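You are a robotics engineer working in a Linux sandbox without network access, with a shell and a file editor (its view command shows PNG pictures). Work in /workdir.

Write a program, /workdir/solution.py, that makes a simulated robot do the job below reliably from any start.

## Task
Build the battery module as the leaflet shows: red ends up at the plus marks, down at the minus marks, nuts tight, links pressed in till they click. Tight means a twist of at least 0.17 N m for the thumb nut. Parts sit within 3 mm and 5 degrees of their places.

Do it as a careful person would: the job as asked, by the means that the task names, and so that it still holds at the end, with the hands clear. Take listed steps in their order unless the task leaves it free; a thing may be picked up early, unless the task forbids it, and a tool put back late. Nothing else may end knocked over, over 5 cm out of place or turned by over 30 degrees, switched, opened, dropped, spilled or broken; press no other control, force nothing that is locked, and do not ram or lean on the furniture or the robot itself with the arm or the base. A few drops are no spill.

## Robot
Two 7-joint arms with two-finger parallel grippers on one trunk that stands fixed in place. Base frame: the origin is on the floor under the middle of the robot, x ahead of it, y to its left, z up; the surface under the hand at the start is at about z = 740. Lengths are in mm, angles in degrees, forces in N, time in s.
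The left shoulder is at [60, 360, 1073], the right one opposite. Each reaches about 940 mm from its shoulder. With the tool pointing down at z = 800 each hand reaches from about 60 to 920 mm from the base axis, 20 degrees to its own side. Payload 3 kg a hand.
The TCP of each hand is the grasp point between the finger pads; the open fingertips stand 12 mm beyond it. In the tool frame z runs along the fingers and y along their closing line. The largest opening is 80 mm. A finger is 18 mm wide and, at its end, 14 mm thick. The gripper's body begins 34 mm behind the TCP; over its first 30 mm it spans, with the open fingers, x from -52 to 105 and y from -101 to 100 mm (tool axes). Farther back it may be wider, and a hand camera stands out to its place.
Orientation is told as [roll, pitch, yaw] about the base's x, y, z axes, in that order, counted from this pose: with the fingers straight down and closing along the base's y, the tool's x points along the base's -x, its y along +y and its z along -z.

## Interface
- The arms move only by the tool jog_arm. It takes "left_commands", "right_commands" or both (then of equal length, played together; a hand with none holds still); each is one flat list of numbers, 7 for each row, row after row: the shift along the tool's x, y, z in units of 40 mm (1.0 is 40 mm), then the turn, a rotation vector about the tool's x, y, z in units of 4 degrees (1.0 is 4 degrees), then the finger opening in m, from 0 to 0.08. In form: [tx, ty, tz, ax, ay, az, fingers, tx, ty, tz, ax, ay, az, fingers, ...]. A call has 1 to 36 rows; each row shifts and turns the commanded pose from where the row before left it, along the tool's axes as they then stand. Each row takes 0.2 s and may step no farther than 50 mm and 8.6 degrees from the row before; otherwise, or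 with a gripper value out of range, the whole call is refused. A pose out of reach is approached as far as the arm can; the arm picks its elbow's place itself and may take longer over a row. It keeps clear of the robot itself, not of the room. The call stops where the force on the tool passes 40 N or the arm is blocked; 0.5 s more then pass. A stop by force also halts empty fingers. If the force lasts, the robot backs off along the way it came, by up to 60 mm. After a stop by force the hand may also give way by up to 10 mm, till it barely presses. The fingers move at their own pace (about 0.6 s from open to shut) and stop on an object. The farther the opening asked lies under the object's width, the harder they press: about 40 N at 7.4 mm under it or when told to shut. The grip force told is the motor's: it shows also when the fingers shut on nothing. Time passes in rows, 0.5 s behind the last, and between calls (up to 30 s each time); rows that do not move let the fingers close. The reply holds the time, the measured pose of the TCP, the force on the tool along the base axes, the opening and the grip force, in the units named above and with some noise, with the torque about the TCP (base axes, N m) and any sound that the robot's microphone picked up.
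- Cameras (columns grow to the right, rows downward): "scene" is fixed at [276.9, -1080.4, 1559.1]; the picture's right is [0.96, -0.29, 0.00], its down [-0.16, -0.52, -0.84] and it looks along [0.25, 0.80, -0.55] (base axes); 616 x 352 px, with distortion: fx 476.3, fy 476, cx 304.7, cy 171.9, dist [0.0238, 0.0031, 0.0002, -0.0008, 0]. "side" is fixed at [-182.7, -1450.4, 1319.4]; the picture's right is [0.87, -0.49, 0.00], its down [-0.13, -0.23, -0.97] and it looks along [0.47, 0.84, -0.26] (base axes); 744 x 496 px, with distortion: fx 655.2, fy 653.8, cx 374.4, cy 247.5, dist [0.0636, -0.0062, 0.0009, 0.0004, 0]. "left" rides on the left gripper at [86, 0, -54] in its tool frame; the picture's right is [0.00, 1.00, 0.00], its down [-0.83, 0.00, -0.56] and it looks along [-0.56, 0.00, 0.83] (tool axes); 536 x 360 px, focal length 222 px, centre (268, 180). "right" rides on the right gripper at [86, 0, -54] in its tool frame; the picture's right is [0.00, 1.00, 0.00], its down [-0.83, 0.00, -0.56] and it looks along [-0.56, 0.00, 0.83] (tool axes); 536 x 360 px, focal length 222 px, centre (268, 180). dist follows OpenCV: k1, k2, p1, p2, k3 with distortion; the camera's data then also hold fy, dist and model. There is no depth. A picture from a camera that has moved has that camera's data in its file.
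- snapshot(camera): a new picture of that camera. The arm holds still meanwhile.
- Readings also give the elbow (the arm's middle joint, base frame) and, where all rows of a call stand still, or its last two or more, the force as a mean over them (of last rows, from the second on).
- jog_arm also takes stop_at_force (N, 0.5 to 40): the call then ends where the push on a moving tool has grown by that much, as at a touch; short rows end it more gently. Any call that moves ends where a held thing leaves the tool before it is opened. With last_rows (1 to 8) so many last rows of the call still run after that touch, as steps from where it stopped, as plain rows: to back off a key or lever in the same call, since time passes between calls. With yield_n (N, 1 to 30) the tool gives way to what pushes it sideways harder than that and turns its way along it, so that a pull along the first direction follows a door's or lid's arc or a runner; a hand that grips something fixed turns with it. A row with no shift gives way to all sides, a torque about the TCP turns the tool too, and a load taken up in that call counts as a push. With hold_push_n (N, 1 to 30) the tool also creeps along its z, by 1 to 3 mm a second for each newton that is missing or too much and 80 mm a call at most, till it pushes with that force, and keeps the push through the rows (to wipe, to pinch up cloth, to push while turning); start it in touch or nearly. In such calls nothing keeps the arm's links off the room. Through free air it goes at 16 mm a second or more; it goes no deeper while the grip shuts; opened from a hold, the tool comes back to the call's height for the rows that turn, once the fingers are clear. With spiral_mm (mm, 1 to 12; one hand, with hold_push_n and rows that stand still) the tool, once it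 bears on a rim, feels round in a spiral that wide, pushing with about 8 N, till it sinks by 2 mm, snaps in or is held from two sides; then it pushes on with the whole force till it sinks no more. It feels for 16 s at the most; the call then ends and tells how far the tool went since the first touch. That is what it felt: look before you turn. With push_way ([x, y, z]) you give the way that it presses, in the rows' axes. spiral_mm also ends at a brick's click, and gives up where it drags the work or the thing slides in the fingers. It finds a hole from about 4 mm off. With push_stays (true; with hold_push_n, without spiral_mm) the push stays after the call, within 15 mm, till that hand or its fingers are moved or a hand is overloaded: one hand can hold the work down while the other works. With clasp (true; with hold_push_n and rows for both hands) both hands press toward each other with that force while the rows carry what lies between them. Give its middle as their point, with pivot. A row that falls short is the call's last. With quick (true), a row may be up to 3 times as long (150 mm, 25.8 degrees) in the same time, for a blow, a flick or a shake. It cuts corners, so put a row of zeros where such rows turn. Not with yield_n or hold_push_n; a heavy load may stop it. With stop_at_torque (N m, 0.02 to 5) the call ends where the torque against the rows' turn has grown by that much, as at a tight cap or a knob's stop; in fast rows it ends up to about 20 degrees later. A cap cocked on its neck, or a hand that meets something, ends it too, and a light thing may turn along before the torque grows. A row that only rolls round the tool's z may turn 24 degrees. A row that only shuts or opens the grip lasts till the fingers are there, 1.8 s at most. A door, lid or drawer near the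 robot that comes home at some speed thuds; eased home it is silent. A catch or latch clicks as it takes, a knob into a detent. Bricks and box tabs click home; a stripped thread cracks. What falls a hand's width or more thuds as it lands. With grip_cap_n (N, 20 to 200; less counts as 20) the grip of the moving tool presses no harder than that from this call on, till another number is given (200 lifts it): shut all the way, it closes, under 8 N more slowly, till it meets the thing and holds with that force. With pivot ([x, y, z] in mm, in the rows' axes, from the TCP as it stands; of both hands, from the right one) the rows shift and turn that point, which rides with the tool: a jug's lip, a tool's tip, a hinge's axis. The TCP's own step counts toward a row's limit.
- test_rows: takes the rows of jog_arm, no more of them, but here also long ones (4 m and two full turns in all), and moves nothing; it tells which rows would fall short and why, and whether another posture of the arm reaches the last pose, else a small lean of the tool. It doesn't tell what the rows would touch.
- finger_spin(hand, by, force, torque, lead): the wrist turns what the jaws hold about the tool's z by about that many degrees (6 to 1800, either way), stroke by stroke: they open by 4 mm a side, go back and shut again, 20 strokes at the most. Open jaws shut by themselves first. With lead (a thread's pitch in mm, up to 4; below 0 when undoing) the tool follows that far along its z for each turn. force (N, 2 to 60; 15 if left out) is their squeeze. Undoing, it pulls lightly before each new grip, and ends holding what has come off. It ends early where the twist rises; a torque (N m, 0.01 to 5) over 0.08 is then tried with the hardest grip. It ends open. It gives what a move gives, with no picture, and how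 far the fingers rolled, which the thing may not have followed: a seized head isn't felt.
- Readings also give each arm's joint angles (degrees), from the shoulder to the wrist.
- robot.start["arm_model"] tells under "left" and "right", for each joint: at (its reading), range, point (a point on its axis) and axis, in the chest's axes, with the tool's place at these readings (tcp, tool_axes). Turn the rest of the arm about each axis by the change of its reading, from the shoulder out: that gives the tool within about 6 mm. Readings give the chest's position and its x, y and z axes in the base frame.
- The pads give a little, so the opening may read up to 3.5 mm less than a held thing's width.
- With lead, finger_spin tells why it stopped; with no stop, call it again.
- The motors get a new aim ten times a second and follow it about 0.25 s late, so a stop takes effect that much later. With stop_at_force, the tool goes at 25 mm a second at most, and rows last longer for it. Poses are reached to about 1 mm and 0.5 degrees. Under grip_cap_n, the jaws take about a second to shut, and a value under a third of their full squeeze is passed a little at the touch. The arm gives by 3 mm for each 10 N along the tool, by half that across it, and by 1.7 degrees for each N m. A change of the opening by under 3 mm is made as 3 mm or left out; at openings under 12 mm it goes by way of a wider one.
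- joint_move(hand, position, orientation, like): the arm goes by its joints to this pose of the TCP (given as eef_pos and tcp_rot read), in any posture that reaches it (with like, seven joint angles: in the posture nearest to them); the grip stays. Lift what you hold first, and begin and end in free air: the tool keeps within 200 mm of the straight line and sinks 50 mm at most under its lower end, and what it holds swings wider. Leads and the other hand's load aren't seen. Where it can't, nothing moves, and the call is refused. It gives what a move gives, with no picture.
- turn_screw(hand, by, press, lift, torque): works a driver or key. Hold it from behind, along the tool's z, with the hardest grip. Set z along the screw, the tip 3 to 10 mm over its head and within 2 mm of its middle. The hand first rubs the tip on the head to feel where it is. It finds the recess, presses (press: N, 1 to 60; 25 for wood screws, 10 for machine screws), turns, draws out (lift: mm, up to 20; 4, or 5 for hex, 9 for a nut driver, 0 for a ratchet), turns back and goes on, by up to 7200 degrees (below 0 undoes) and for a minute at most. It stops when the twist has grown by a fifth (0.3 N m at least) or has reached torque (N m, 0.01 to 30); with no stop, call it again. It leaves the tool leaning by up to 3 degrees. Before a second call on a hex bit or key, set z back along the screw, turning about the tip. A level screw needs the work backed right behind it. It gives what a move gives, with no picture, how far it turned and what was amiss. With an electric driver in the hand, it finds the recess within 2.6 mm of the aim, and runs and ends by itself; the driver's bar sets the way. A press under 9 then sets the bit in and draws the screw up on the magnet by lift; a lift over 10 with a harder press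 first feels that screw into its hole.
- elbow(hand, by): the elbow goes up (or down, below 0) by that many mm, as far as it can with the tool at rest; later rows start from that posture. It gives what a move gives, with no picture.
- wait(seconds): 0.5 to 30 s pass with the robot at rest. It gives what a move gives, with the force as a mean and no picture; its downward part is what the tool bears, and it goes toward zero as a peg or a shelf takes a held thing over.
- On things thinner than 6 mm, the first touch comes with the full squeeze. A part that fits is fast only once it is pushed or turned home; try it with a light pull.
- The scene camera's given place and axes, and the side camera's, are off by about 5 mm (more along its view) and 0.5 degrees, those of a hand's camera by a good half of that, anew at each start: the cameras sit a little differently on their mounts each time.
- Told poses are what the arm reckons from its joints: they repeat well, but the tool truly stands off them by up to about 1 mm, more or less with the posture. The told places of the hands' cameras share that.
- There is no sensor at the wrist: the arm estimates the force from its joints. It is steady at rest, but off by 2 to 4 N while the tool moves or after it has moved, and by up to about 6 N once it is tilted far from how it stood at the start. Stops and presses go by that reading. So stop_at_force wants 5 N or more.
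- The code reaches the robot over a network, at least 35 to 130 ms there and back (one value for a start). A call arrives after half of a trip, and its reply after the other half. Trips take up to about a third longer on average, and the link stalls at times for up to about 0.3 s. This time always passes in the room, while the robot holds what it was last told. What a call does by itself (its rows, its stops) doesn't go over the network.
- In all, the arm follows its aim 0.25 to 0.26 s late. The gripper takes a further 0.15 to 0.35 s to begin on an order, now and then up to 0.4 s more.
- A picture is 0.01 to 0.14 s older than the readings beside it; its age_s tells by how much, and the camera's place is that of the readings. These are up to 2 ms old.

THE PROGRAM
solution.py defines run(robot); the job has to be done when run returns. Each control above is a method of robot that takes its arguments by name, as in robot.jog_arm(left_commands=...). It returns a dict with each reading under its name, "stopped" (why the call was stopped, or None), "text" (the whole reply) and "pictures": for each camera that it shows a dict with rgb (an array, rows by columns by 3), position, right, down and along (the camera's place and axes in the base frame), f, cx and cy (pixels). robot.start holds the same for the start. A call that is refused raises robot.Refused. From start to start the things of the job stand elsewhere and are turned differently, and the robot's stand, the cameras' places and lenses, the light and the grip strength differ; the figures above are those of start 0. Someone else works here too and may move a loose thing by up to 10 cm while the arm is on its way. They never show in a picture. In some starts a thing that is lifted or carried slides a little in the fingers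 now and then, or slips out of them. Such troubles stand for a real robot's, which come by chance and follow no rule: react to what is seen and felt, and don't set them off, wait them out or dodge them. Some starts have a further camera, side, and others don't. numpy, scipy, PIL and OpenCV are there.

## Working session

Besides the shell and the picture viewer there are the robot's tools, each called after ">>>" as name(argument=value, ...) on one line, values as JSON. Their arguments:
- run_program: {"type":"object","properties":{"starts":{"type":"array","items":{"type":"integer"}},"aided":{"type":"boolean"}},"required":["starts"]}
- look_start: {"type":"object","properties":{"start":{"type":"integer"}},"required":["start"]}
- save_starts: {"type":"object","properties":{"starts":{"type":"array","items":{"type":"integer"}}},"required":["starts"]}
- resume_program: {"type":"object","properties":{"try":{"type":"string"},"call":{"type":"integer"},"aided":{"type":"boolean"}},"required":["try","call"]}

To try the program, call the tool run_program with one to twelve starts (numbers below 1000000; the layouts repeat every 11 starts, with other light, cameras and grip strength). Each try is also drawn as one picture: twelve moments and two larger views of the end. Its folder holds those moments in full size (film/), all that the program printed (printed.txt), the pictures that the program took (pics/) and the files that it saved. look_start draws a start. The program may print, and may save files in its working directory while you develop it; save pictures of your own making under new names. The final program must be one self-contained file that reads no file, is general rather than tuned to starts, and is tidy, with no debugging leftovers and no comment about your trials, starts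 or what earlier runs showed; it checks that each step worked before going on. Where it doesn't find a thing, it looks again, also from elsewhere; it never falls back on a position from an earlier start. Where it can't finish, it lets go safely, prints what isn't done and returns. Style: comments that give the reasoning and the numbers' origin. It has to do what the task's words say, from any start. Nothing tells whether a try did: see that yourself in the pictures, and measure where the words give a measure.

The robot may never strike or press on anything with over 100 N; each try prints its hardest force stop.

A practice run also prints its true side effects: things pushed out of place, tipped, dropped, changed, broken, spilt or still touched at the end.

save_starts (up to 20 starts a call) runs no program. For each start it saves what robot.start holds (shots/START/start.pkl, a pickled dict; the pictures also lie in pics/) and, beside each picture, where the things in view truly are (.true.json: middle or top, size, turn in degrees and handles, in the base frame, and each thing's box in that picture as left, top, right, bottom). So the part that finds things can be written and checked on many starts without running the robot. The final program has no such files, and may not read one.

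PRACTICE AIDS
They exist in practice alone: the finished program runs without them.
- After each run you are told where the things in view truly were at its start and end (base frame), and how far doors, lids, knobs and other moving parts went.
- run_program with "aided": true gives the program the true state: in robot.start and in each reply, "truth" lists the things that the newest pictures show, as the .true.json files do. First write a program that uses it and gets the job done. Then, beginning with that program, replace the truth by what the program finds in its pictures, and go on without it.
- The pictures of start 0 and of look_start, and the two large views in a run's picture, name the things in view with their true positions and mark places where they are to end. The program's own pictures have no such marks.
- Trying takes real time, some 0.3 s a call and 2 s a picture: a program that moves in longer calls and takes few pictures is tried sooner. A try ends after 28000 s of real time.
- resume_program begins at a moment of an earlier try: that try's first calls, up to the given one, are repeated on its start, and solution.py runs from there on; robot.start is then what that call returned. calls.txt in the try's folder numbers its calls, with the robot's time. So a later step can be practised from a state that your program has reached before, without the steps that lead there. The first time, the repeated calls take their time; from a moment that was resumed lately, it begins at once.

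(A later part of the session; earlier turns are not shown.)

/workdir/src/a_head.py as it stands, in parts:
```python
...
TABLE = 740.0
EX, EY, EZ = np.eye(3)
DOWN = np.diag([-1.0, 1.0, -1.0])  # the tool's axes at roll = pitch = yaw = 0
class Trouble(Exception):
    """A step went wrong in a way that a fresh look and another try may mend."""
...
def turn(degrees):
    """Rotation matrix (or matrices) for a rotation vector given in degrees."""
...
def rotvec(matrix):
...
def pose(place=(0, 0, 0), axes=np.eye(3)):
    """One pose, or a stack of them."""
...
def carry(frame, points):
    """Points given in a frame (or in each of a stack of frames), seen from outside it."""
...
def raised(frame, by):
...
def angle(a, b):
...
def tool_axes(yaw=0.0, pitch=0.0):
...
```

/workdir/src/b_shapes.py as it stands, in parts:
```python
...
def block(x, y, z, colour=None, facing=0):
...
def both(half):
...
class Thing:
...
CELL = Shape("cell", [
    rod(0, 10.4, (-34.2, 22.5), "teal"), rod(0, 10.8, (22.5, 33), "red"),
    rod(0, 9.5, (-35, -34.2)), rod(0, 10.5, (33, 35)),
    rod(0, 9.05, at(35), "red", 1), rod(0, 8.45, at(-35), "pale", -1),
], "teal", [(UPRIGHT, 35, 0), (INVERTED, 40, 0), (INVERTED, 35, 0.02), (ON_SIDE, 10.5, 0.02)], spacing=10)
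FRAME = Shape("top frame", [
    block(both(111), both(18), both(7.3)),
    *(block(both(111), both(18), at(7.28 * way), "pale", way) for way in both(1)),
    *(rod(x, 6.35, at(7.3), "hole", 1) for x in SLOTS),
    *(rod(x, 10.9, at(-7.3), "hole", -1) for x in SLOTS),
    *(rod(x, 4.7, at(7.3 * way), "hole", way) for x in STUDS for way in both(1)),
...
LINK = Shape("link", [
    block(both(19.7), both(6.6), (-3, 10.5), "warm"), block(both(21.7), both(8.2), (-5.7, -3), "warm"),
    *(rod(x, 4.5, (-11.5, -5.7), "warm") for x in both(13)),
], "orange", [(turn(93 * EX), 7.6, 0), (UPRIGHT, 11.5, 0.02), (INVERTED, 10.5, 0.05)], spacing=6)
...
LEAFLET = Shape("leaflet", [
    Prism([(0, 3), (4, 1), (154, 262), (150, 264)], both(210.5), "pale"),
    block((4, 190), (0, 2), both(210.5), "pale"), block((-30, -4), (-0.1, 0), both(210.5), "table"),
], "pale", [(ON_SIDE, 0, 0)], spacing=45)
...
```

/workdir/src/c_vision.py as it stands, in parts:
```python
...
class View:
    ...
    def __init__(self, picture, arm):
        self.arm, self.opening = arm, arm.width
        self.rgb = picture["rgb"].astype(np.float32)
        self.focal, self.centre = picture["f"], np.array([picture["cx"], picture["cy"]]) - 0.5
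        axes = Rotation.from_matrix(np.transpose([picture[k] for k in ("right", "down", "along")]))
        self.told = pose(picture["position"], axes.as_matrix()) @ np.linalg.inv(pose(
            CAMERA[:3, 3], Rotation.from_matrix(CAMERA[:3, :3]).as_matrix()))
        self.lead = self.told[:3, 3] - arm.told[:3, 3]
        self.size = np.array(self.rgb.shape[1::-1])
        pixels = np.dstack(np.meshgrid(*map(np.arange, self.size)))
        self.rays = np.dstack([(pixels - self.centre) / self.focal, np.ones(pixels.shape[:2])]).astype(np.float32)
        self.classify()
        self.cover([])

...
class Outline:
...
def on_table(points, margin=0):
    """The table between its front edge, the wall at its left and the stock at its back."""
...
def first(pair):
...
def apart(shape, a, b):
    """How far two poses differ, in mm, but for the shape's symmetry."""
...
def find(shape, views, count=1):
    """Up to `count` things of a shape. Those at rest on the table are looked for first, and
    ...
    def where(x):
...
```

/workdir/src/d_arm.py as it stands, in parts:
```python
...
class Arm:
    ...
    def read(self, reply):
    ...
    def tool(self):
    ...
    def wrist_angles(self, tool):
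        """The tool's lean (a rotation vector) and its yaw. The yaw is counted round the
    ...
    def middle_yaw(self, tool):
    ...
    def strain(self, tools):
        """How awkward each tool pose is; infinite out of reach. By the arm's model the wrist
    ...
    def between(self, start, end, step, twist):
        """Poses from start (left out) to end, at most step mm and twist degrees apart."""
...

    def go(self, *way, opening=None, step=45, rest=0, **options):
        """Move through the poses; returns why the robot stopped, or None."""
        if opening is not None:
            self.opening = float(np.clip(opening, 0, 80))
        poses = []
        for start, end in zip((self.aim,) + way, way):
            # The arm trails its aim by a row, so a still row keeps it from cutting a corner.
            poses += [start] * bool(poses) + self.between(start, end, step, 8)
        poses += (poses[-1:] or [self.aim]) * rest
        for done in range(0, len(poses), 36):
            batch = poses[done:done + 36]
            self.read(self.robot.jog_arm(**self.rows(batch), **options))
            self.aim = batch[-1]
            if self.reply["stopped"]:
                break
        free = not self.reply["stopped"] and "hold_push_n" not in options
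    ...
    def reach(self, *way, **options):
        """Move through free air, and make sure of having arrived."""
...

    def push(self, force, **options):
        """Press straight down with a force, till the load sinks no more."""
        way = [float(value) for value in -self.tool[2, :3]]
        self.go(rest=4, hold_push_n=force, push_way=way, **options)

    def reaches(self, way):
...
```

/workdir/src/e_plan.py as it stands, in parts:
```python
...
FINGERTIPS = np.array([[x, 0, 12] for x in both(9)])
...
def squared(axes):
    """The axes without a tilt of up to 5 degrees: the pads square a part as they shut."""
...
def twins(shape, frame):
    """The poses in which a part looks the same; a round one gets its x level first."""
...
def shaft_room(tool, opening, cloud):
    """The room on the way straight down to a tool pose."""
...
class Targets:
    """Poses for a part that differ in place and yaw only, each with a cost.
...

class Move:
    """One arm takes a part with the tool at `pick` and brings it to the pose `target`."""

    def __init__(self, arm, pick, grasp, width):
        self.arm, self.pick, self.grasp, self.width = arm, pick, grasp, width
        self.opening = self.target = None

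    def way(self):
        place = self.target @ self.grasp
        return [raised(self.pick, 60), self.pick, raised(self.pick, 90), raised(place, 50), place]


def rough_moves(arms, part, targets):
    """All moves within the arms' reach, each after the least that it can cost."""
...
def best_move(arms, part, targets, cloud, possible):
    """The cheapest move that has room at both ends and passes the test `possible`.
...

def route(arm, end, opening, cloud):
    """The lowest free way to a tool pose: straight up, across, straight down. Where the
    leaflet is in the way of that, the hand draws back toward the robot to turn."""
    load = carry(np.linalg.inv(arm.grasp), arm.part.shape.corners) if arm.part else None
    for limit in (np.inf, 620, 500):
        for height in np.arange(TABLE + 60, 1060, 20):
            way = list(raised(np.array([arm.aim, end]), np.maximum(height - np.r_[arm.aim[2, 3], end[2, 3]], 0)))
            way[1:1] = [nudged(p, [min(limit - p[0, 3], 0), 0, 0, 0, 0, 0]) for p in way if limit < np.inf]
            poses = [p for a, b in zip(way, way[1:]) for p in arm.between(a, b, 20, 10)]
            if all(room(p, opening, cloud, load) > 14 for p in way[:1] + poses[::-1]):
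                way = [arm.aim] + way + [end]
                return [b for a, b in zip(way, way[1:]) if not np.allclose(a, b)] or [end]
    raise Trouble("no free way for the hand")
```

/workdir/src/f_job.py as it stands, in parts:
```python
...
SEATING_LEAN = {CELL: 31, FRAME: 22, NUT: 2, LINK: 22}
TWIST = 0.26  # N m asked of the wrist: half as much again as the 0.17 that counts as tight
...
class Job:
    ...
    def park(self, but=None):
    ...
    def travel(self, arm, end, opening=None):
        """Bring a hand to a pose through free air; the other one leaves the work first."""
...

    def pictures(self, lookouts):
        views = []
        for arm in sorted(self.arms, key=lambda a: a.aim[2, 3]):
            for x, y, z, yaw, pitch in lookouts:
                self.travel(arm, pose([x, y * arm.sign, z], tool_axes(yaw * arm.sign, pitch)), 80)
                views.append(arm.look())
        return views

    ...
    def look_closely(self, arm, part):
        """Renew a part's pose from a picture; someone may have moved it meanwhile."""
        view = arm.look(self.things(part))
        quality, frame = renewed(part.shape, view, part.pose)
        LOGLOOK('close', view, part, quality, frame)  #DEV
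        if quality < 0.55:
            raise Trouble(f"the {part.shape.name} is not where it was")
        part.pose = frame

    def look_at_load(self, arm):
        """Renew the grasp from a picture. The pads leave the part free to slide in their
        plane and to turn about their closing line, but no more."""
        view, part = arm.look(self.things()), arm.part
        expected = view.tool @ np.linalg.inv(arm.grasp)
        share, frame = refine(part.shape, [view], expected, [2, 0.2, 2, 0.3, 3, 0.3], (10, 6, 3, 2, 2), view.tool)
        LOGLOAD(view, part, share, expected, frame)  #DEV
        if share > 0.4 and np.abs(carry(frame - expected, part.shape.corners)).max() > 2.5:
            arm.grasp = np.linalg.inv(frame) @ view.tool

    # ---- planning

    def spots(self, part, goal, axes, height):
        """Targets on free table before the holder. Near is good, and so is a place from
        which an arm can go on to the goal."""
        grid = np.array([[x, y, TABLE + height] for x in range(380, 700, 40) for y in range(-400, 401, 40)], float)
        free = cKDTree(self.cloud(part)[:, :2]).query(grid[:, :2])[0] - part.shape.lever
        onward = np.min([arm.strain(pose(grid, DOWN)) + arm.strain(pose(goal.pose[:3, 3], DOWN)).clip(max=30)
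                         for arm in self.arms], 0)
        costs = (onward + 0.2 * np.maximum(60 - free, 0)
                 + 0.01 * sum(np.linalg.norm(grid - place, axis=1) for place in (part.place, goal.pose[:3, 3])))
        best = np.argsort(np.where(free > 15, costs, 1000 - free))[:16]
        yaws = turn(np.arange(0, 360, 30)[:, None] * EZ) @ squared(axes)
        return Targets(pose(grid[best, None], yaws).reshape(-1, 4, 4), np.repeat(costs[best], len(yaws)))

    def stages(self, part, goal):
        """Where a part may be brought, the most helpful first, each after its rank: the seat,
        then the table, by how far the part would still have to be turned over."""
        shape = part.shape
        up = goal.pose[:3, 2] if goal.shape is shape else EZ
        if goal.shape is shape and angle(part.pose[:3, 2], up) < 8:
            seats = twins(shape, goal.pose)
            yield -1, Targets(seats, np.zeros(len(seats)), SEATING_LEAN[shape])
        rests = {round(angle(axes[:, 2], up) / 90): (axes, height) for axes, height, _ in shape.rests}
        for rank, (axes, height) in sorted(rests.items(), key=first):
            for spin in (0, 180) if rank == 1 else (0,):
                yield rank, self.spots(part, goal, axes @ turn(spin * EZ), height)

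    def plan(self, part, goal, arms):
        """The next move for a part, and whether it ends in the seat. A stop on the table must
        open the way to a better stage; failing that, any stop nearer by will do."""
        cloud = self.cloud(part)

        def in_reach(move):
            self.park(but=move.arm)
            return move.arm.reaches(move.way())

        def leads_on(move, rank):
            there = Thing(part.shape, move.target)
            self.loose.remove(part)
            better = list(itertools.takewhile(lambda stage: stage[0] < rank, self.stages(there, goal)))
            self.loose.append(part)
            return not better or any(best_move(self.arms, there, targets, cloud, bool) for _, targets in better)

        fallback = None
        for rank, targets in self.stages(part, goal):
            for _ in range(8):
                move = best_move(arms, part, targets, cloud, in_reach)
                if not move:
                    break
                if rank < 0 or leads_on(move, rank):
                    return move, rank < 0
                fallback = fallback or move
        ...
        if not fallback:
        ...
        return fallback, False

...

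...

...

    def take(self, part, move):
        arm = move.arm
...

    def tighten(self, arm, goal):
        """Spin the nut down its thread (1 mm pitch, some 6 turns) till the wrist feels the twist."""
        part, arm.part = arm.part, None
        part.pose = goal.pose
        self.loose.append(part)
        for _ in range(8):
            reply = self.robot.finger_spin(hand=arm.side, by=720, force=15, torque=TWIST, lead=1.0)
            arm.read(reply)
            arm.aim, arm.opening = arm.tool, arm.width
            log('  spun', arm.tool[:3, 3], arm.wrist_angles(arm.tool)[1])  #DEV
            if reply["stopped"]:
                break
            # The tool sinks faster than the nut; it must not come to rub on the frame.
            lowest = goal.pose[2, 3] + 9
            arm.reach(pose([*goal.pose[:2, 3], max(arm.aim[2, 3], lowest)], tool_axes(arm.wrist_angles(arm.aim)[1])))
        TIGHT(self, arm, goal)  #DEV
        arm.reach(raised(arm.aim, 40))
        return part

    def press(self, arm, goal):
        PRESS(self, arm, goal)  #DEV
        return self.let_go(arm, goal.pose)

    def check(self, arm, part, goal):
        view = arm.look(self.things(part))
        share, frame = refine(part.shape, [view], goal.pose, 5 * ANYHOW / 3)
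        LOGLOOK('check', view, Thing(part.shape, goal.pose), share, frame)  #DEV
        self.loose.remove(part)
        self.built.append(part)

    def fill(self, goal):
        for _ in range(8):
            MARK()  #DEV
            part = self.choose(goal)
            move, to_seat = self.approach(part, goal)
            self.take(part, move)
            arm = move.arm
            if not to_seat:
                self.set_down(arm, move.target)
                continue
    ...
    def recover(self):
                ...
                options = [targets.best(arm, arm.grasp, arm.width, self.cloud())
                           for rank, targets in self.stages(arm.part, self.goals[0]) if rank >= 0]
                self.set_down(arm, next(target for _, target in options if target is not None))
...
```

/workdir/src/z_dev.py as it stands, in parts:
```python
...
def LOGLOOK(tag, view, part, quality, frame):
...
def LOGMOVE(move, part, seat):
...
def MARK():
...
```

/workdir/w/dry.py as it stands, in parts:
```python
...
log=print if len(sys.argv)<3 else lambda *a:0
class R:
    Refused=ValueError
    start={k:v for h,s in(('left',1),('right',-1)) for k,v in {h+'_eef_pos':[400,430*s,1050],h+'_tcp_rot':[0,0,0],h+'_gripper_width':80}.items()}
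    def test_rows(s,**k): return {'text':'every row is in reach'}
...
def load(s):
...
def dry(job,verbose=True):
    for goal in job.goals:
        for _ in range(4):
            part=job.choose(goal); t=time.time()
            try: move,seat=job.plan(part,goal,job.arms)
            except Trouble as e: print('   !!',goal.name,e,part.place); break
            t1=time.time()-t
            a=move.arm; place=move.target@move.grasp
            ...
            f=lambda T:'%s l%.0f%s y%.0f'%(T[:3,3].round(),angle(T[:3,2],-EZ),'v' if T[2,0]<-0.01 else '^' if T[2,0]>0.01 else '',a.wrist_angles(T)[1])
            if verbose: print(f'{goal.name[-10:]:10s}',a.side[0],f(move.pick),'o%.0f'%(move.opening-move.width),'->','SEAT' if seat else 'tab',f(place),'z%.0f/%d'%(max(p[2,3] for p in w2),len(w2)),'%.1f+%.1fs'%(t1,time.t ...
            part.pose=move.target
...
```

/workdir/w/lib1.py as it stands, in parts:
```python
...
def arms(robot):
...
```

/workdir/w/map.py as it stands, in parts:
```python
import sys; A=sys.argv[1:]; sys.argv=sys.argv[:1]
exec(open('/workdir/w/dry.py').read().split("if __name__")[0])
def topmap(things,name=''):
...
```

View /workdir/w/o.png

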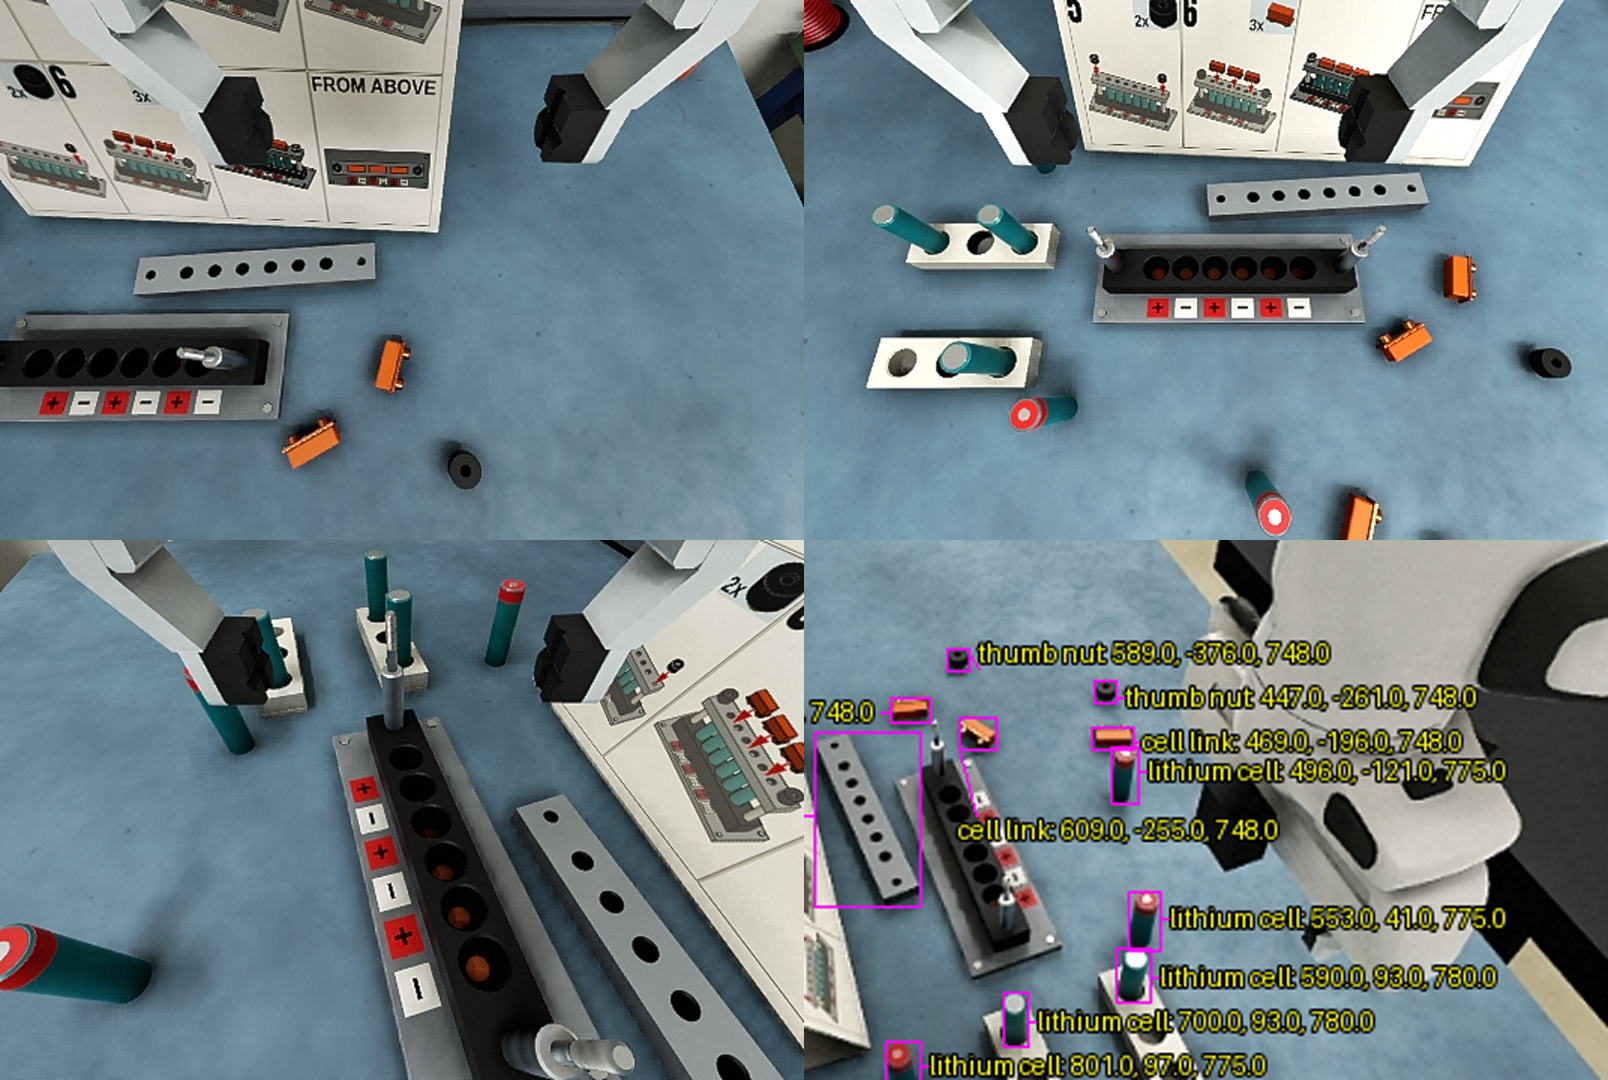

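```bash
cd /workdir; python3 - <<'EOF'
s=open('src/e_plan.py').read()
s=s.replace('''class Move:
    """One arm takes a part with the tool at `pick` and brings it to the pose `target`."""

    def __init__(self, arm, pick, grasp, width):
        self.arm, self.pick, self.grasp, self.width = arm, pick, grasp, width
        self.opening = self.target = None

    def way(self):
        place = self.target @ self.grasp
        return [raised(self.pick, 60), self.pick, raised(self.pick, 90), raised(place, 50), place]
''','''class Move:
    """One arm takes a part with the tool at `pick` and brings it to the pose `target`.
    With a width of 0 the part is not taken, but dragged under the shut fingers."""

    def __init__(self, arm, pick, grasp, width, target=None):
        self.arm, self.pick, self.grasp, self.width, self.target = arm, pick, grasp, width, target
        self.opening, self.seats = 40, False

    def way(self):
        place = self.target @ self.grasp
        lifted = [raised(self.pick, 90), raised(place, 50)] if self.width else []
        return [raised(self.pick, 60), self.pick, *lifted, place]
''')
s=s.replace('''def route(arm''','''def drags(arms, part, cloud):
    """Moves that slide a flat part to where the hand has more room round it, the best first."""
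    points, length = part.cloud(), np.cross(EZ, np.cross(part.pose[:3, 0], EZ))
    top = points[:, 2].max()
    tall = cKDTree(cloud[cloud[:, 2] > TABLE + 35, :2])
    low = cKDTree(cloud[(cloud[:, 2] > TABLE + 1) & (cloud[:, 2] < top + 5), :2])
    clear = min(6, low.query(points[:, :2])[0].min() - 1)
    axes = tool_axes(*np.mgrid[0:360:15, -30:46:15].reshape(2, -1).astype(float))
    tips = FINGERTIPS @ axes.transpose(0, 2, 1)
    tips = np.array([pair[pair[:, 2] < pair[:, 2].min() + 1].mean(0) for pair in tips])

    def worth(shift):  # the hand needs 130 mm at most; short ways toward the robot are better
        return min(tall.query((part.place + shift)[:2])[0], 130) - 0.1 * (np.linalg.norm(shift) + shift[0])

    shifts = [far * turn(way * EZ) @ length for way in range(0, 360, 30) for far in (50, 100, 150, 200)]
    for shift in sorted(shifts, key=worth, reverse=True):
        steps = np.linspace(0, 1, 21)[1:, None] * shift
        if not on_table(part.place + shift, 100) or low.query((points + steps[:, None])[..., :2])[0].min() < clear:
            continue
        # The frame runs straight when it is drawn by its leading end.
        lead = 80 * np.trunc(1.1 * length @ shift / np.linalg.norm(shift)) * (part.shape is FRAME)
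        tools = pose([*(part.place + lead * length)[:2], top] - tips, axes)
        costs = np.array([arm.strain(tools) + arm.strain(pose(shift) @ tools) for arm in arms])
        for i, k in zip(*np.unravel_index(np.argsort(costs, None)[:np.isfinite(costs).sum()], costs.shape)):
            if all(shaft_room(pose(step) @ tools[k], 0, cloud) > 3 for step in [0 * shift, *steps[::-3]]):
                yield Move(arms[i], tools[k], np.linalg.inv(part.pose) @ tools[k], 0, pose(shift) @ part.pose)


def route(arm''')
open('src/e_plan.py','w').write(s)

s=open('src/f_job.py').read()
a=s.index("    # ---- planning"); b=s.index("    def take(self")
s=s[:a]+'''    # ---- planning

    def spots(self, part, goal, axes, height):
        """Targets on free table before the holder. Near is good, and so is a place from
        which an arm can go on to the goal."""
        grid = np.array([[x, y, TABLE + height] for x in range(380, 700, 40) for y in range(-400, 401, 40)], float)
        free = cKDTree(self.cloud(part)[:, :2]).query(grid[:, :2])[0] - part.shape.lever
        onward = np.min([arm.strain(pose(grid, DOWN)) + arm.strain(pose(goal.pose[:3, 3], DOWN)).clip(max=30)
                         for arm in self.arms], 0)
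        costs = (onward + 0.2 * np.maximum(60 - free, 0)
                 + 0.01 * sum(np.linalg.norm(grid - place, axis=1) for place in (part.place, goal.pose[:3, 3])))
        best = np.argsort(np.where(free > 15, costs, 1000 - free))[:24]
        yaws = turn(np.arange(0, 360, 30)[:, None] * EZ) @ squared(axes)
        return Targets(pose(grid[best, None], yaws).reshape(-1, 4, 4), np.repeat(costs[best], len(yaws)))

    def stages(self, part, frame):
        """Where a part with this pose may be brought, the most helpful first, each after its
        rank: the seat, then the table, by how far the part would still have to be turned over."""
        shape = part.shape
        goal = next(goal for goal in self.goals if goal.shape is shape)
        up = goal.pose[:3, 2]
        if goal is self.goals[0] and angle(frame[:3, 2], up) < 8:
            seats = twins(shape, goal.pose)
            yield -1, Targets(seats, np.zeros(len(seats)), SEATING_LEAN[shape])
        rests = {round(angle(axes[:, 2], up) / 90): (axes, height) for axes, height, _ in shape.rests}
        for rank, (axes, height) in sorted(rests.items(), key=first):
            for spin in (0, 180) if rank == 1 else (0,):
                yield rank, self.spots(part, goal, axes @ turn(spin * EZ), height)

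    def plan(self, part, arms):
        """The next move for a part, if there is one. A stop on the table must open the way to
        a better stage; failing that, any stop will do, and failing that, a drag."""
        cloud = self.cloud(part)

        def in_reach(move):
            self.park(but=move.arm)
            return move.arm.reaches(move.way())

        def leads_on(move, rank):
            better = list(itertools.takewhile(lambda stage: stage[0] < rank, self.stages(part, move.target)))
            there = Thing(part.shape, move.target)
            return not better or any(best_move(self.arms, there, targets, cloud, bool) for _, targets in better)

        fallback = None
        for rank, targets in self.stages(part, part.pose):
            for _ in range(8):
                move = best_move(arms, part, targets, cloud, in_reach)
                if not move:
                    break
                move.seats = rank < 0
                if move.seats or leads_on(move, rank):
                    return move
                fallback = fallback or move
                targets.costs[[apart(LINK, move.target, other) < 45 and angle(move.target[:3, 0], other[:3, 0]) < 40
                               for other in targets.poses]] = np.inf
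        if fallback or part.cloud()[:, 2].max() > TABLE + 30:
            return fallback
        return next(filter(in_reach, itertools.islice(drags(arms, part, cloud), 12)), None)

    def choose(self, goal):
        """The part to move next, with its move. First come those that have strayed onto the
        holder, and, while the module is low, those that it would wall in against the leaflet.
        Then of the goal's kind the one that needs the least turning over and is nearest."""
        def local(points):
            return carry(np.linalg.inv(self.holder.pose), points)[..., :2]

        def behind(part):
            along, across = local(part.place[None])[0]
            return across < -40 and abs(along) < 200

        def effort(part):
            turns = round(angle(part.pose[:3, 2], goal.pose[:3, 2]) / 90)
            return turns, not behind(part), np.linalg.norm(part.place - goal.pose[:3, 3])

        strayed = [part for part in self.loose if np.all(abs(local(part.cloud())) < [111, 18], 1).any()]
        walled = [part for part in self.loose if goal.shape is CELL and part.shape is not CELL and behind(part)]
        suited = sorted((part for part in self.loose if part.shape is goal.shape), key=effort)
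        for part in strayed + walled + suited:
            move = self.plan(part, self.arms)
            if move:
                return part, move
        raise Trouble(f"no {goal.shape.name} " + ("can be taken" if suited else "is found"))

    # ---- moving parts

    def approach(self, part, move):
        """Look at the part from just above the grasp, and plan the move again."""
        for _ in range(4):
            seen_from = move
            self.travel(move.arm, raised(move.pick, 45), move.opening)
            self.look_closely(move.arm, part)
            move = self.plan(part, [move.arm]) or self.plan(part, self.arms)
            if not move:
                break
            LOGMOVE(move, part, move.seats)  #DEV
            change = np.linalg.inv(seen_from.pick) @ move.pick
            if move.arm is seen_from.arm and np.linalg.norm(change[:3, 3]) < 12 and np.linalg.norm(rotvec(change[:3, :3])) < 20:
                return move
        raise Trouble(f"no sure grasp is found for the {part.shape.name}")

    def drag(self, part, move):
        """The pads grip better than the table does, so a part that they press on follows them."""
        arm = move.arm
        arm.reach(raised(move.pick, 45), opening=0, rest=3)
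        arm.reach(raised(move.pick, 8), stop_at_force=10)
        arm.go(raised(move.pick, -3), stop_at_force=6, step=2)
        arm.push(8, pose(move.target[:3, 3] - part.place) @ arm.aim, step=8)
        part.pose = move.target
        arm.reach(raised(arm.aim, 45))

'''+s[b:]
a=s.index("    def tighten(self"); b=s.index("    def press(self")
s=s[:a]+'''    def tighten(self, arm, goal):
        """Spin the nut down its thread (1 mm pitch, some 6 turns) and twist it tight."""
        part, arm.part = arm.part, None
        part.pose = goal.pose
        self.loose.append(part)
        for spins in range(7):
            arm.read(self.robot.finger_spin(hand=arm.side, by=750, force=25, torque=TWIST, lead=1.0))
            arm.aim, arm.opening, stopped = arm.tool, arm.width, arm.reply["stopped"]
            log('  spun', arm.tool[:3, 3], arm.wrist_angles(arm.tool)[1])  #DEV
            # The tool sinks faster than the nut; it must not come to rub on the frame.
            place = [*goal.pose[:2, 3], max(arm.aim[2, 3], goal.pose[2, 3] + 8.5)]
            arm.reach(pose(place, tool_axes(arm.wrist_angles(arm.aim)[1])))
            if (stopped or spins >= 2) and self.twist(arm):
                break
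        else:
            raise Trouble("the nut does not get tight")
        arm.reach(raised(arm.aim, 40))
        return part

    def twist(self, arm):
        """Turn the nut with the hardest grip; returns whether it withstood the twist twice
        running. The wrist's estimate is off by up to 0.15 N m, so once is not proof."""
        start, held = pose(arm.aim[:3, 3], tool_axes(arm.middle_yaw(arm.aim) + 30)), 0
        for _ in range(5):
            arm.reach(start)
            arm.go(opening=0, rest=2)
            stopped = arm.go(start @ pose(axes=turn(45 * EZ)), twist=3, stop_at_torque=TWIST + 0.05)
            held = held + 1 if stopped and angle(arm.tool[:3, 0], start[:3, 0]) < 15 else 0
            log('  twist', bool(stopped), '%.1f' % angle(arm.tool[:3, 0], start[:3, 0]), arm.reply[arm.side + '_finger_force'])  #DEV
            arm.go(opening=36, rest=2)
            if held == 2:
                return True
        return False

'''+s[b:]
s=s.replace('''            part = self.choose(goal)
            move, to_seat = self.approach(part, goal)
            self.take(part, move)
            arm = move.arm
            if not to_seat:
''','''            part, move = self.choose(goal)
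            move = self.approach(part, move)
            if not move.width:
                self.drag(part, move)
                continue
            self.take(part, move)
            arm = move.arm
            if not move.seats:
''').replace("        for _ in range(8):\n            MARK()","        for _ in range(12):\n            MARK()")
s=s.replace("self.stages(arm.part, self.goals[0])","self.stages(arm.part, arm.load)")
s=s.replace('''        LOGLOOK('close', view, part, quality, frame)  #DEV
        if quality < 0.55:
            raise Trouble(f"the {part.shape.name} is not where it was")
''','''        LOGLOOK('close', view, part, quality, frame)  #DEV
        if quality < 0.55:
            found = find(part.shape, [view])
            if not found:
                raise Trouble(f"the {part.shape.name} is not where it was")
            frame = found[0].pose
            LOGLOOK('refound', view, part, quality, frame)  #DEV
''')
open('src/f_job.py','w').write(s)

s=open('src/d_arm.py').read()
s=s.replace("def go(self, *way, opening=None, step=45, rest=0, **options):","def go(self, *way, opening=None, step=45, twist=8, rest=0, **options):").replace("self.between(start, end, step, 8)","self.between(start, end, step, twist)")
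s=s.replace('''    def push(self, force, **options):
        """Press straight down with a force, till the load sinks no more."""
        way = [float(value) for value in -self.tool[2, :3]]
        self.go(rest=4, hold_push_n=force, push_way=way, **options)
''','''    def push(self, force, *way, **options):
        """Press straight down with a force, at rest or along a way."""
        down = [float(value) for value in -self.tool[2, :3]]
        self.go(*way, rest=4, hold_push_n=force, push_way=down, **options)
''')
open('src/d_arm.py','w').write(s)

s=open('w/dry.py').read()
s=s.replace('''    for goal in job.goals:
        for _ in range(4):
            part=job.choose(goal); t=time.time()
            try: move,seat=job.plan(part,goal,job.arms)
            except Trouble as e: print('   !!',goal.name,e,part.place); break
''','''    for goal in list(job.goals):
        job.goals=job.goals[job.goals.index(goal):]
        for _ in range(7):
            t=time.time()
            try: part,move=job.choose(goal); seat=move.seats
            except Trouble as e: print('   !!',goal.name,e); break
''').replace("'SEAT' if seat else 'tab'","'SEAT' if seat else ('tab' if move.width else 'DRAG')+' '+part.shape.name")
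open('w/dry.py','w').write(s)
EOF
export OMP_NUM_THREADS=1 OPENBLAS_NUM_THREADS=1; (python3 w/dry.py 0 2 3 5 6 1 > w/l1.txt 2>&1 &) ; python3 w/dry.py 7 8 9 10 4 > w/l2.txt 2>&1; sleep 15; cat w/l1.txt w/l2.txt | grep -vE 'SEAT'
```

```text
== start 7
cell 3     r [ 771. -112.  755.] l3v y27 o16 -> tab link [ 654. -308.  754.] l3v y120 z860/3 0.2+0.0s
link 1-2   r [ 568. -223.  754.] l0 y25 o16 -> tab link [ 527. -160.  754.] l0 y0 z800/3 0.6+0.0s
link 1-2   r [ 540. -172.  757.] l33v y90 o16 -> tab link [ 532. -155.  763.] l57^ y150 z840/3 0.6+0.0s
link 3-4   r [ 650. -326.  757.] l33v y30 o16 -> tab link [ 665. -328.  763.] l57^ y-60 z803/2 0.4+0.0s
link 5-6   r [ 481. -300.  758.] l54^ y94 o16 -> tab link [ 505. -289.  764.] l36v y120 z804/2 0.3+0.0s
== start 8
cell 1     r [ 861. -172.  757.] l33v y43 o10 -> tab link [490.   0. 763.] l57^ y180 z900/3 0.1+0.0s
cell 5     l [945. 281. 806.] l60v y-39 o16 -> tab cell [ 567. -104.  757.] l30^ y30 z920/3 0.7+0.1s
cell 5     l [ 567. -104.  757.] l30^ y30 o16 -> tab cell [ 543. -154.  806.] l60v y-120 z846/2 0.5+0.0s
 thumb nut r [ 634. -325.  756.] l0 y90 o16 -> tab thumb nut [620.   0. 756.] l0 y60 z800/3 0.3+0.0s
link 3-4   r [ 647. -105.  757.] l24v y76 o16 -> tab link [607. -80. 757.] l24v y0 z820/3 0.6+0.0s
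link 3-4   r [620. -92. 757.] l33v y90 o16 -> tab link [610. -80. 763.] l57^ y180 z803/2 0.7+0.0s
link 5-6   r [ 694. -184.  757.] l33v y-10 o16 -> tab link [ 652. -195.  763.] l57^ y150 z803/2 0.3+0.0s
== start 9
cell 1     r [ 742. -139.  755.] l6^ y156 o16 -> tab link [367.  -0. 755.] l6^ y180 z900/3 0.3+0.0s
link 1-2   r [ 621. -179.  755.] l6v y27 o16 -> tab link [527.  -1. 755.] l6v y0 z800/3 0.3+0.0s
link 1-2   l [540.  12. 757.] l33v y-90 o16 -> tab link [530.   0. 763.] l57^ y-180 z840/3 1.5+0.0s
link 3-4   r [ 606. -263.  757.] l33v y145 o16 -> tab link [ 612. -235.  763.] l57^ y150 z803/2 0.3+0.0s
link 5-6   l [380.  12. 757.] l33v y-90 o16 -> tab link [410.   0. 763.] l57^ y-180 z803/2 0.5+0.0s
== start 10
 thumb nut r [ 626. -251.  756.] l0 y90 o16 -> tab thumb nut [620.   0. 756.] l0 y-30 z800/3 0.2+0.0s
link 1-2   r [ 704. -113.  757.] l33v y69 o16 -> tab link [610.  40. 763.] l57^ y180 z820/3 0.5+0.0s
link 3-4   r [ 666. -159.  754.] l0 y-22 o16 -> tab link [607.  -0. 754.] l0 y0 z800/3 0.2+0.0s
link 3-4   l [620.  12. 757.] l33v y-90 o16 -> tab link [610.  40. 763.] l57^ y-180 z803/2 0.7+0.0s
link 5-6   r [537. -87. 757.] l33v y80 o16 -> tab link [570. -80. 763.] l57^ y180 z803/2 0.4+0.0s
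== start 4
cell 1     r [ 714. -176.  754.] l0 y98 o16 -> tab link [380. -13. 754.] l0 y90 z880/3 0.2+0.0s
link 3-4   r [ 459. -188.  757.] l33v y-13 o16 -> tab link [ 495. -152.  763.] l57^ y120 z803/2 0.3+0.0s
link 5-6   r [392.  -0. 757.] l33v y180 o16 -> tab link [410.   0. 763.] l57^ y180 z803/2 0.4+0.0s
```

```bash
cd /workdir; sleep 20; cat w/l1.txt | grep -vE 'SEAT'; pgrep -f dry.py
```

```text
== start 0
cell 1     r [ 809. -191.  755.] l6^ y179 o10 -> tab link [ 592. -166.  755.] l6^ y-30 z900/3 0.8+0.0s
cell 1     r [ 814. -242.  756.] l6v y-0 o16 -> tab thumb nut [ 660. -400.  756.] l6v y-0 z840/3 0.1+0.0s
link 1-2   r [ 574. -170.  757.] l33v y60 o16 -> tab link [ 572. -155.  763.] l57^ y150 z803/2 0.6+0.0s
link 3-4   r [ 719. -287.  757.] l30v y72 o10 -> tab link [ 575. -192.  765.] l60^ y120 z820/3 0.5+0.0s
link 5-6   r [ 640. -287.  754.] l0 y19 o16 -> tab link [ 667. -331.  754.] l0 y120 z800/3 0.3+0.0s
link 5-6   r [ 650. -326.  757.] l33v y30 o16 -> tab link [ 652. -315.  763.] l57^ y150 z803/2 0.4+0.0s
== start 2
 thumb nut r [ 752. -302.  756.] l0 y90 o16 -> tab thumb nut [540.   0. 756.] l0 y-0 z800/3 0.2+0.0s
link 1-2   l [615.  14. 757.] l33v y-8 o16 -> tab link [570.  40. 763.] l57^ y-180 z803/2 0.6+0.1s
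link 3-4   r [ 734. -140.  754.] l0 y108 o16 -> tab link [569.   7. 754.] l0 y-30 z880/3 0.5+0.1s
link 3-4   r [574. -10. 757.] l33v y60 o16 -> tab link [570.   0. 763.] l57^ y180 z803/2 1.2+0.1s
link 5-6   r [ 658. -109.  754.] l0 y46 o16 -> tab link [ 671. -153.  754.] l0 y30 z800/3 0.2+0.0s
link 5-6   r [ 666. -170.  757.] l33v y120 o16 -> tab link [ 665. -168.  763.] l57^ y-60 z803/2 0.5+0.0s
== start 3
link 1-2   r [658. -57. 754.] l0 y1 o16 -> tab link [609.  -7. 754.] l0 y30 z800/3 0.2+0.0s
link 1-2   l [614.  10. 757.] l33v y-60 o16 -> tab link [610.   0. 763.] l57^ y-180 z803/2 0.6+0.0s
link 3-4   r [ 743. -166.  757.] l30v y26 o16 -> tab link [607. -40. 757.] l30v y0 z880/3 0.3+0.1s
link 3-4   l [620. -28. 757.] l33v y-90 o16 -> tab link [610.   0. 763.] l57^ y-180 z803/2 0.7+0.0s
link 5-6   r [ 664. -142.  754.] l0 y38 o16 -> tab link [ 609. -113.  754.] l0 y-30 z800/3 0.2+0.0s
link 5-6   r [ 614. -130.  757.] l33v y60 o16 -> tab link [ 612. -115.  763.] l57^ y150 z803/2 0.4+0.0s
== start 5
 thumb nut r [ 855. -208.  757.] l27v y15 o16 -> tab thumb nut [ 660. -200.  757.] l27v y60 z800/3 0.2+0.0s
 thumb nut r [ 731. -284.  756.] l0 y90 o16 -> tab thumb nut [620.   0. 756.] l0 y150 z840/3 0.2+0.0s
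link 1-2   r [ 754. -121.  757.] l33v y14 o16 -> tab link [609.  -7. 757.] l33v y30 z880/3 0.9+0.1s
link 1-2   l [614.  10. 757.] l33v y-60 o16 -> tab link [610.   0. 763.] l57^ y-180 z803/2 0.9+0.0s
link 3-4   l [ 577. -135.  757.] l33v y-111 o16 -> tab link [610.   0. 763.] l57^ y-180 z803/2 0.9+0.0s
   !! link 5-6 no link can be taken
== start 6
cell 1     r [ 751. -112.  767.] l0 y15 o40 -> DRAG top frame [748. -62. 767.] l0 y15 z820/3 2.3+0.0s
cell 1     r [ 758. -222.  767.] l0 y15 o40 -> DRAG top frame [ 761. -272.  767.] l0 y15 z860/3 2.6+0.0s
cell 1     r [ 751. -112.  767.] l0 y15 o40 -> DRAG top frame [748. -62. 767.] l0 y15 z820/3 2.2+0.0s
cell 1     r [ 758. -222.  767.] l0 y15 o40 -> DRAG top frame [ 761. -272.  767.] l0 y15 z860/3 2.5+0.0s
cell 1     r [ 751. -112.  767.] l0 y15 o40 -> DRAG top frame [748. -62. 767.] l0 y15 z820/3 2.2+0.0s
cell 1     r [ 758. -222.  767.] l0 y15 o40 -> DRAG top frame [ 761. -272.  767.] l0 y15 z860/3 2.5+0.0s
cell 1     r [ 751. -112.  767.] l0 y15 o40 -> DRAG top frame [748. -62. 767.] l0 y15 z820/3 2.3+0.0s
cell 3     r [ 758. -222.  767.] l0 y15 o40 -> DRAG top frame [ 761. -272.  767.] l0 y15 z860/3 2.7+0.0s
cell 3     r [ 751. -112.  767.] l0 y15 o40 -> DRAG top frame [748. -62. 767.] l0 y15 z820/3 2.4+0.0s
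cell 3     r [ 758. -222.  767.] l0 y15 o40 -> DRAG top frame [ 761. -272.  767.] l0 y15 z860/3 2.6+0.0s
cell 3     r [ 751. -112.  767.] l0 y15 o40 -> DRAG top frame [748. -62. 767.] l0 y15 z820/3 2.3+0.0s
cell 3     r [ 758. -222.  767.] l0 y15 o40 -> DRAG top frame [ 761. -272.  767.] l0 y15 z860/3 2.6+0.0s
cell 3     r [ 751. -112.  767.] l0 y15 o40 -> DRAG top frame [748. -62. 767.] l0 y15 z820/3 2.4+0.0s
cell 3     r [ 758. -222.  767.] l0 y15 o40 ->
3931
```

```bash
cd /workdir; pkill -f dry.py; cat > w/t.py <<'EOF'
import sys; sys.argv=sys.argv[:1]
exec(open('/workdir/w/dry.py').read().split("if __name__")[0])
job=load(6); part=[t for t in job.loose if t.shape is FRAME][0]; cloud=job.cloud(part)
print(part.pose, [t.pose for t in job.scenery if t.shape is LEAFLET])
points=part.cloud(); top=points[:,2].max()
low = cKDTree(cloud[(cloud[:, 2] > TABLE + 1) & (cloud[:, 2] < top + 5), :2])
L=part.pose[:3,0]*-np.sign(part.pose[1,0])
for far in (0,50,100,150,200): print(far, low.query((points+far*L)[:,:2])[0].min())
job=load(5); part=min(job.loose,key=lambda t:np.linalg.norm(t.place[:2]-(860,0))); cloud=job.cloud(part); print(part.pose)
around=np.vstack([cloud,part.cloud()])
for rank,targets in job.stages(part,part.pose):
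    ms=list(rough_moves(job.arms,part,targets)); st={}
    for c,m in ms:
        sp=max(shaft_room(m.pick,m.width+g,around) for g in (16,10)); st.setdefault(m.width,[]).append((round(sp,1),m.arm.side[0],round(angle(m.pick[:3,2],-EZ))))
    print(' rank',rank,len(ms),st)
axes = tool_axes(*np.mgrid[0:360:15, -30:61:15].reshape(2, -1).astype(float))
tools=pose(part.place+[0,0,20],axes)
for a in job.arms:
    s=a.strain(tools)
    print(a.side,[(np.mgrid[0:360:15, -30:61:15].reshape(2, -1)[:,k].tolist(),round(s[k]),round(shaft_room(tools[k],0,cloud))) for k in np.flatnonzero(np.isfinite(s))])
EOF
export OMP_NUM_THREADS=1 OPENBLAS_NUM_THREADS=1; python3 w/t.py; python3 - <<'EOF'
import pickle,numpy as np
s=pickle.load(open('/workdir/shots/5/start.pkl','rb'))
for j in s['arm_model']['right']['joints'] if isinstance(s['arm_model']['right'],dict) and 'joints' in s['arm_model']['right'] else [s['arm_model']['right']]: print(j)
EOF
```

```text
[[   0.1    1.    -0.   756.2]
 [  -1.     0.1    0.  -191.9]
 [   0.     0.     1.   747.2]
 [   0.     0.     0.     1. ]] [array([[   1. ,   -0. ,   -0.1,  808.1],
       [  -0.1,    0. ,   -1. , -154.7],
       [   0. ,    1. ,    0. ,  739.9],
       [   0. ,    0. ,    0. ,    1. ]])]
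0 21.22832736257681
50 15.268894269270048
100 11.733690048412864
150 11.778116931556672
200 12.043663865387312
[[  0.3   0.    1.  860.3]
 [  1.   -0.   -0.3  -1.9]
 [  0.    1.   -0.  747.5]
 [  0.    0.    0.    1. ]]
 rank 0 0 {}
 rank 1 0 {}
 rank 1 0 {}
 rank 2 0 {}
left [([150, 45], 16, -5), ([165, 45], 13, -4), ([180, 60], 13, -8)]
right [([180, 45], 12, -8), ([180, 60], 13, -8), ([195, 45], 13, -8), ([195, 60], 15, -8), ([210, 45], 16, -8)]
{'at': [22.69, -4.36, 4.85, 118.03, 0.41, 66.31, 27.3], 'range': [[-164.0, 164.0], [-99.0, 99.0], [-164.0, 164.0], [6.0, 174.0], [-164.0, 164.0], [-33.0, 179.0], [-209.0, 119.0]], 'point': [[60.0, -360.0, 0.0], [60.0, -360.0, 0.0], [37.8, -369.3, 315.1], [110.8, -331.2, 321.3], [452.3, -153.9, 242.6], [452.3, -153.9, 242.6], [530.4, -113.4, 135.6]], 'axis': [[0.0, 0.0, 1.0], [-0.3857, 0.9226, 0.0], [-0.0701, -0.0293, 0.9971], [-0.4621, 0.8868, -0.0064], [0.8133, 0.4209, -0.4018], [-0.4596, 0.8882, 0.0001], [-0.0001, 0.0001, -1.0]], 'slides': [False, False, False, False, False, False, False], 'tcp': [530.4, -113.4, 35.6], 'tool_axes': [[-1.0, -0.0011, 0.0001], [-0.0011, 1.0, 0.0001], [-0.0001, 0.0001, -1.0]]}
```

```bash
cd /workdir; cat > w/t.py <<'EOF'
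import sys,pickle; sys.argv=sys.argv[:1]
exec(open('/workdir/w/dry.py').read().split("if __name__")[0])
import glob
ims=[]
NEW=[(both(27), both(102), (-50, -34)), (both(32), both(103), (-100, -50)),((-53, 30), both(45), (-100, -46)), ((30, 97), both(24), (-110, -46)),((97, 106), both(24), (-110, -55)), ((-46,90), both(46), (-160, -100)),(both(52), both(52), (-290, -160))]
for s in range(11):
    st=pickle.load(open(f'/workdir/shots/{s}/start.pkl','rb'))
    for cam in ('scene','side'):
        if cam not in st['pictures']: continue
        p=st['pictures'][cam]; R=np.array([p['right'],p['down'],p['along']])
        K=np.array([[p['f'],0,p['cx']],[0,p.get('fy',p['f']),p['cy']],[0,0,1]])
        for side in ('left','right'):
            T=pose(st[side+'_eef_pos'],DOWN)
            pr=lambda X:cv2.projectPoints((X-p['position'])@R.T,np.zeros(3),np.zeros(3),K,np.array(p.get('dist',[0]*5),float))[0][:,0]
            c=pr(carry(T,np.array([[0,0,-130.]])))[0]; d=np.linalg.norm(T[:3,3]-p['position']); h=220*p['f']/d
            H,W=p['rgb'].shape[:2]
            if h*.8<c[0]<W-h*.8 and h*.8<c[1]<H-h*.8:
                k=380/(2*h); M=np.array([[k,0,190-k*c[0]],[0,k,190-k*c[1]]]); im=cv2.warpAffine(np.ascontiguousarray(p['rgb'][:,:,::-1]),M,(380,380),flags=cv2.INTER_CUBIC)
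                for b in NEW: cv2.polylines(im,[cv2.convexHull(((pr(carry(T,block(*b).corners))-.5)*k+M[:,2]).astype(np.int32))],True,(0,0,255),1,cv2.LINE_AA)
                cv2.putText(im,f'{s} {cam} {side} {d:.0f}',(5,15),0,.5,(0,255,255)); ims.append((d,im))
ims=[i for d,i in sorted(ims,key=lambda x:x[0])][:8]
cv2.imwrite('w/o.png',np.vstack([np.hstack(ims[i:i+4]) for i in (0,4)]))
EOF
python3 w/t.py
```

```text
(no output)
```

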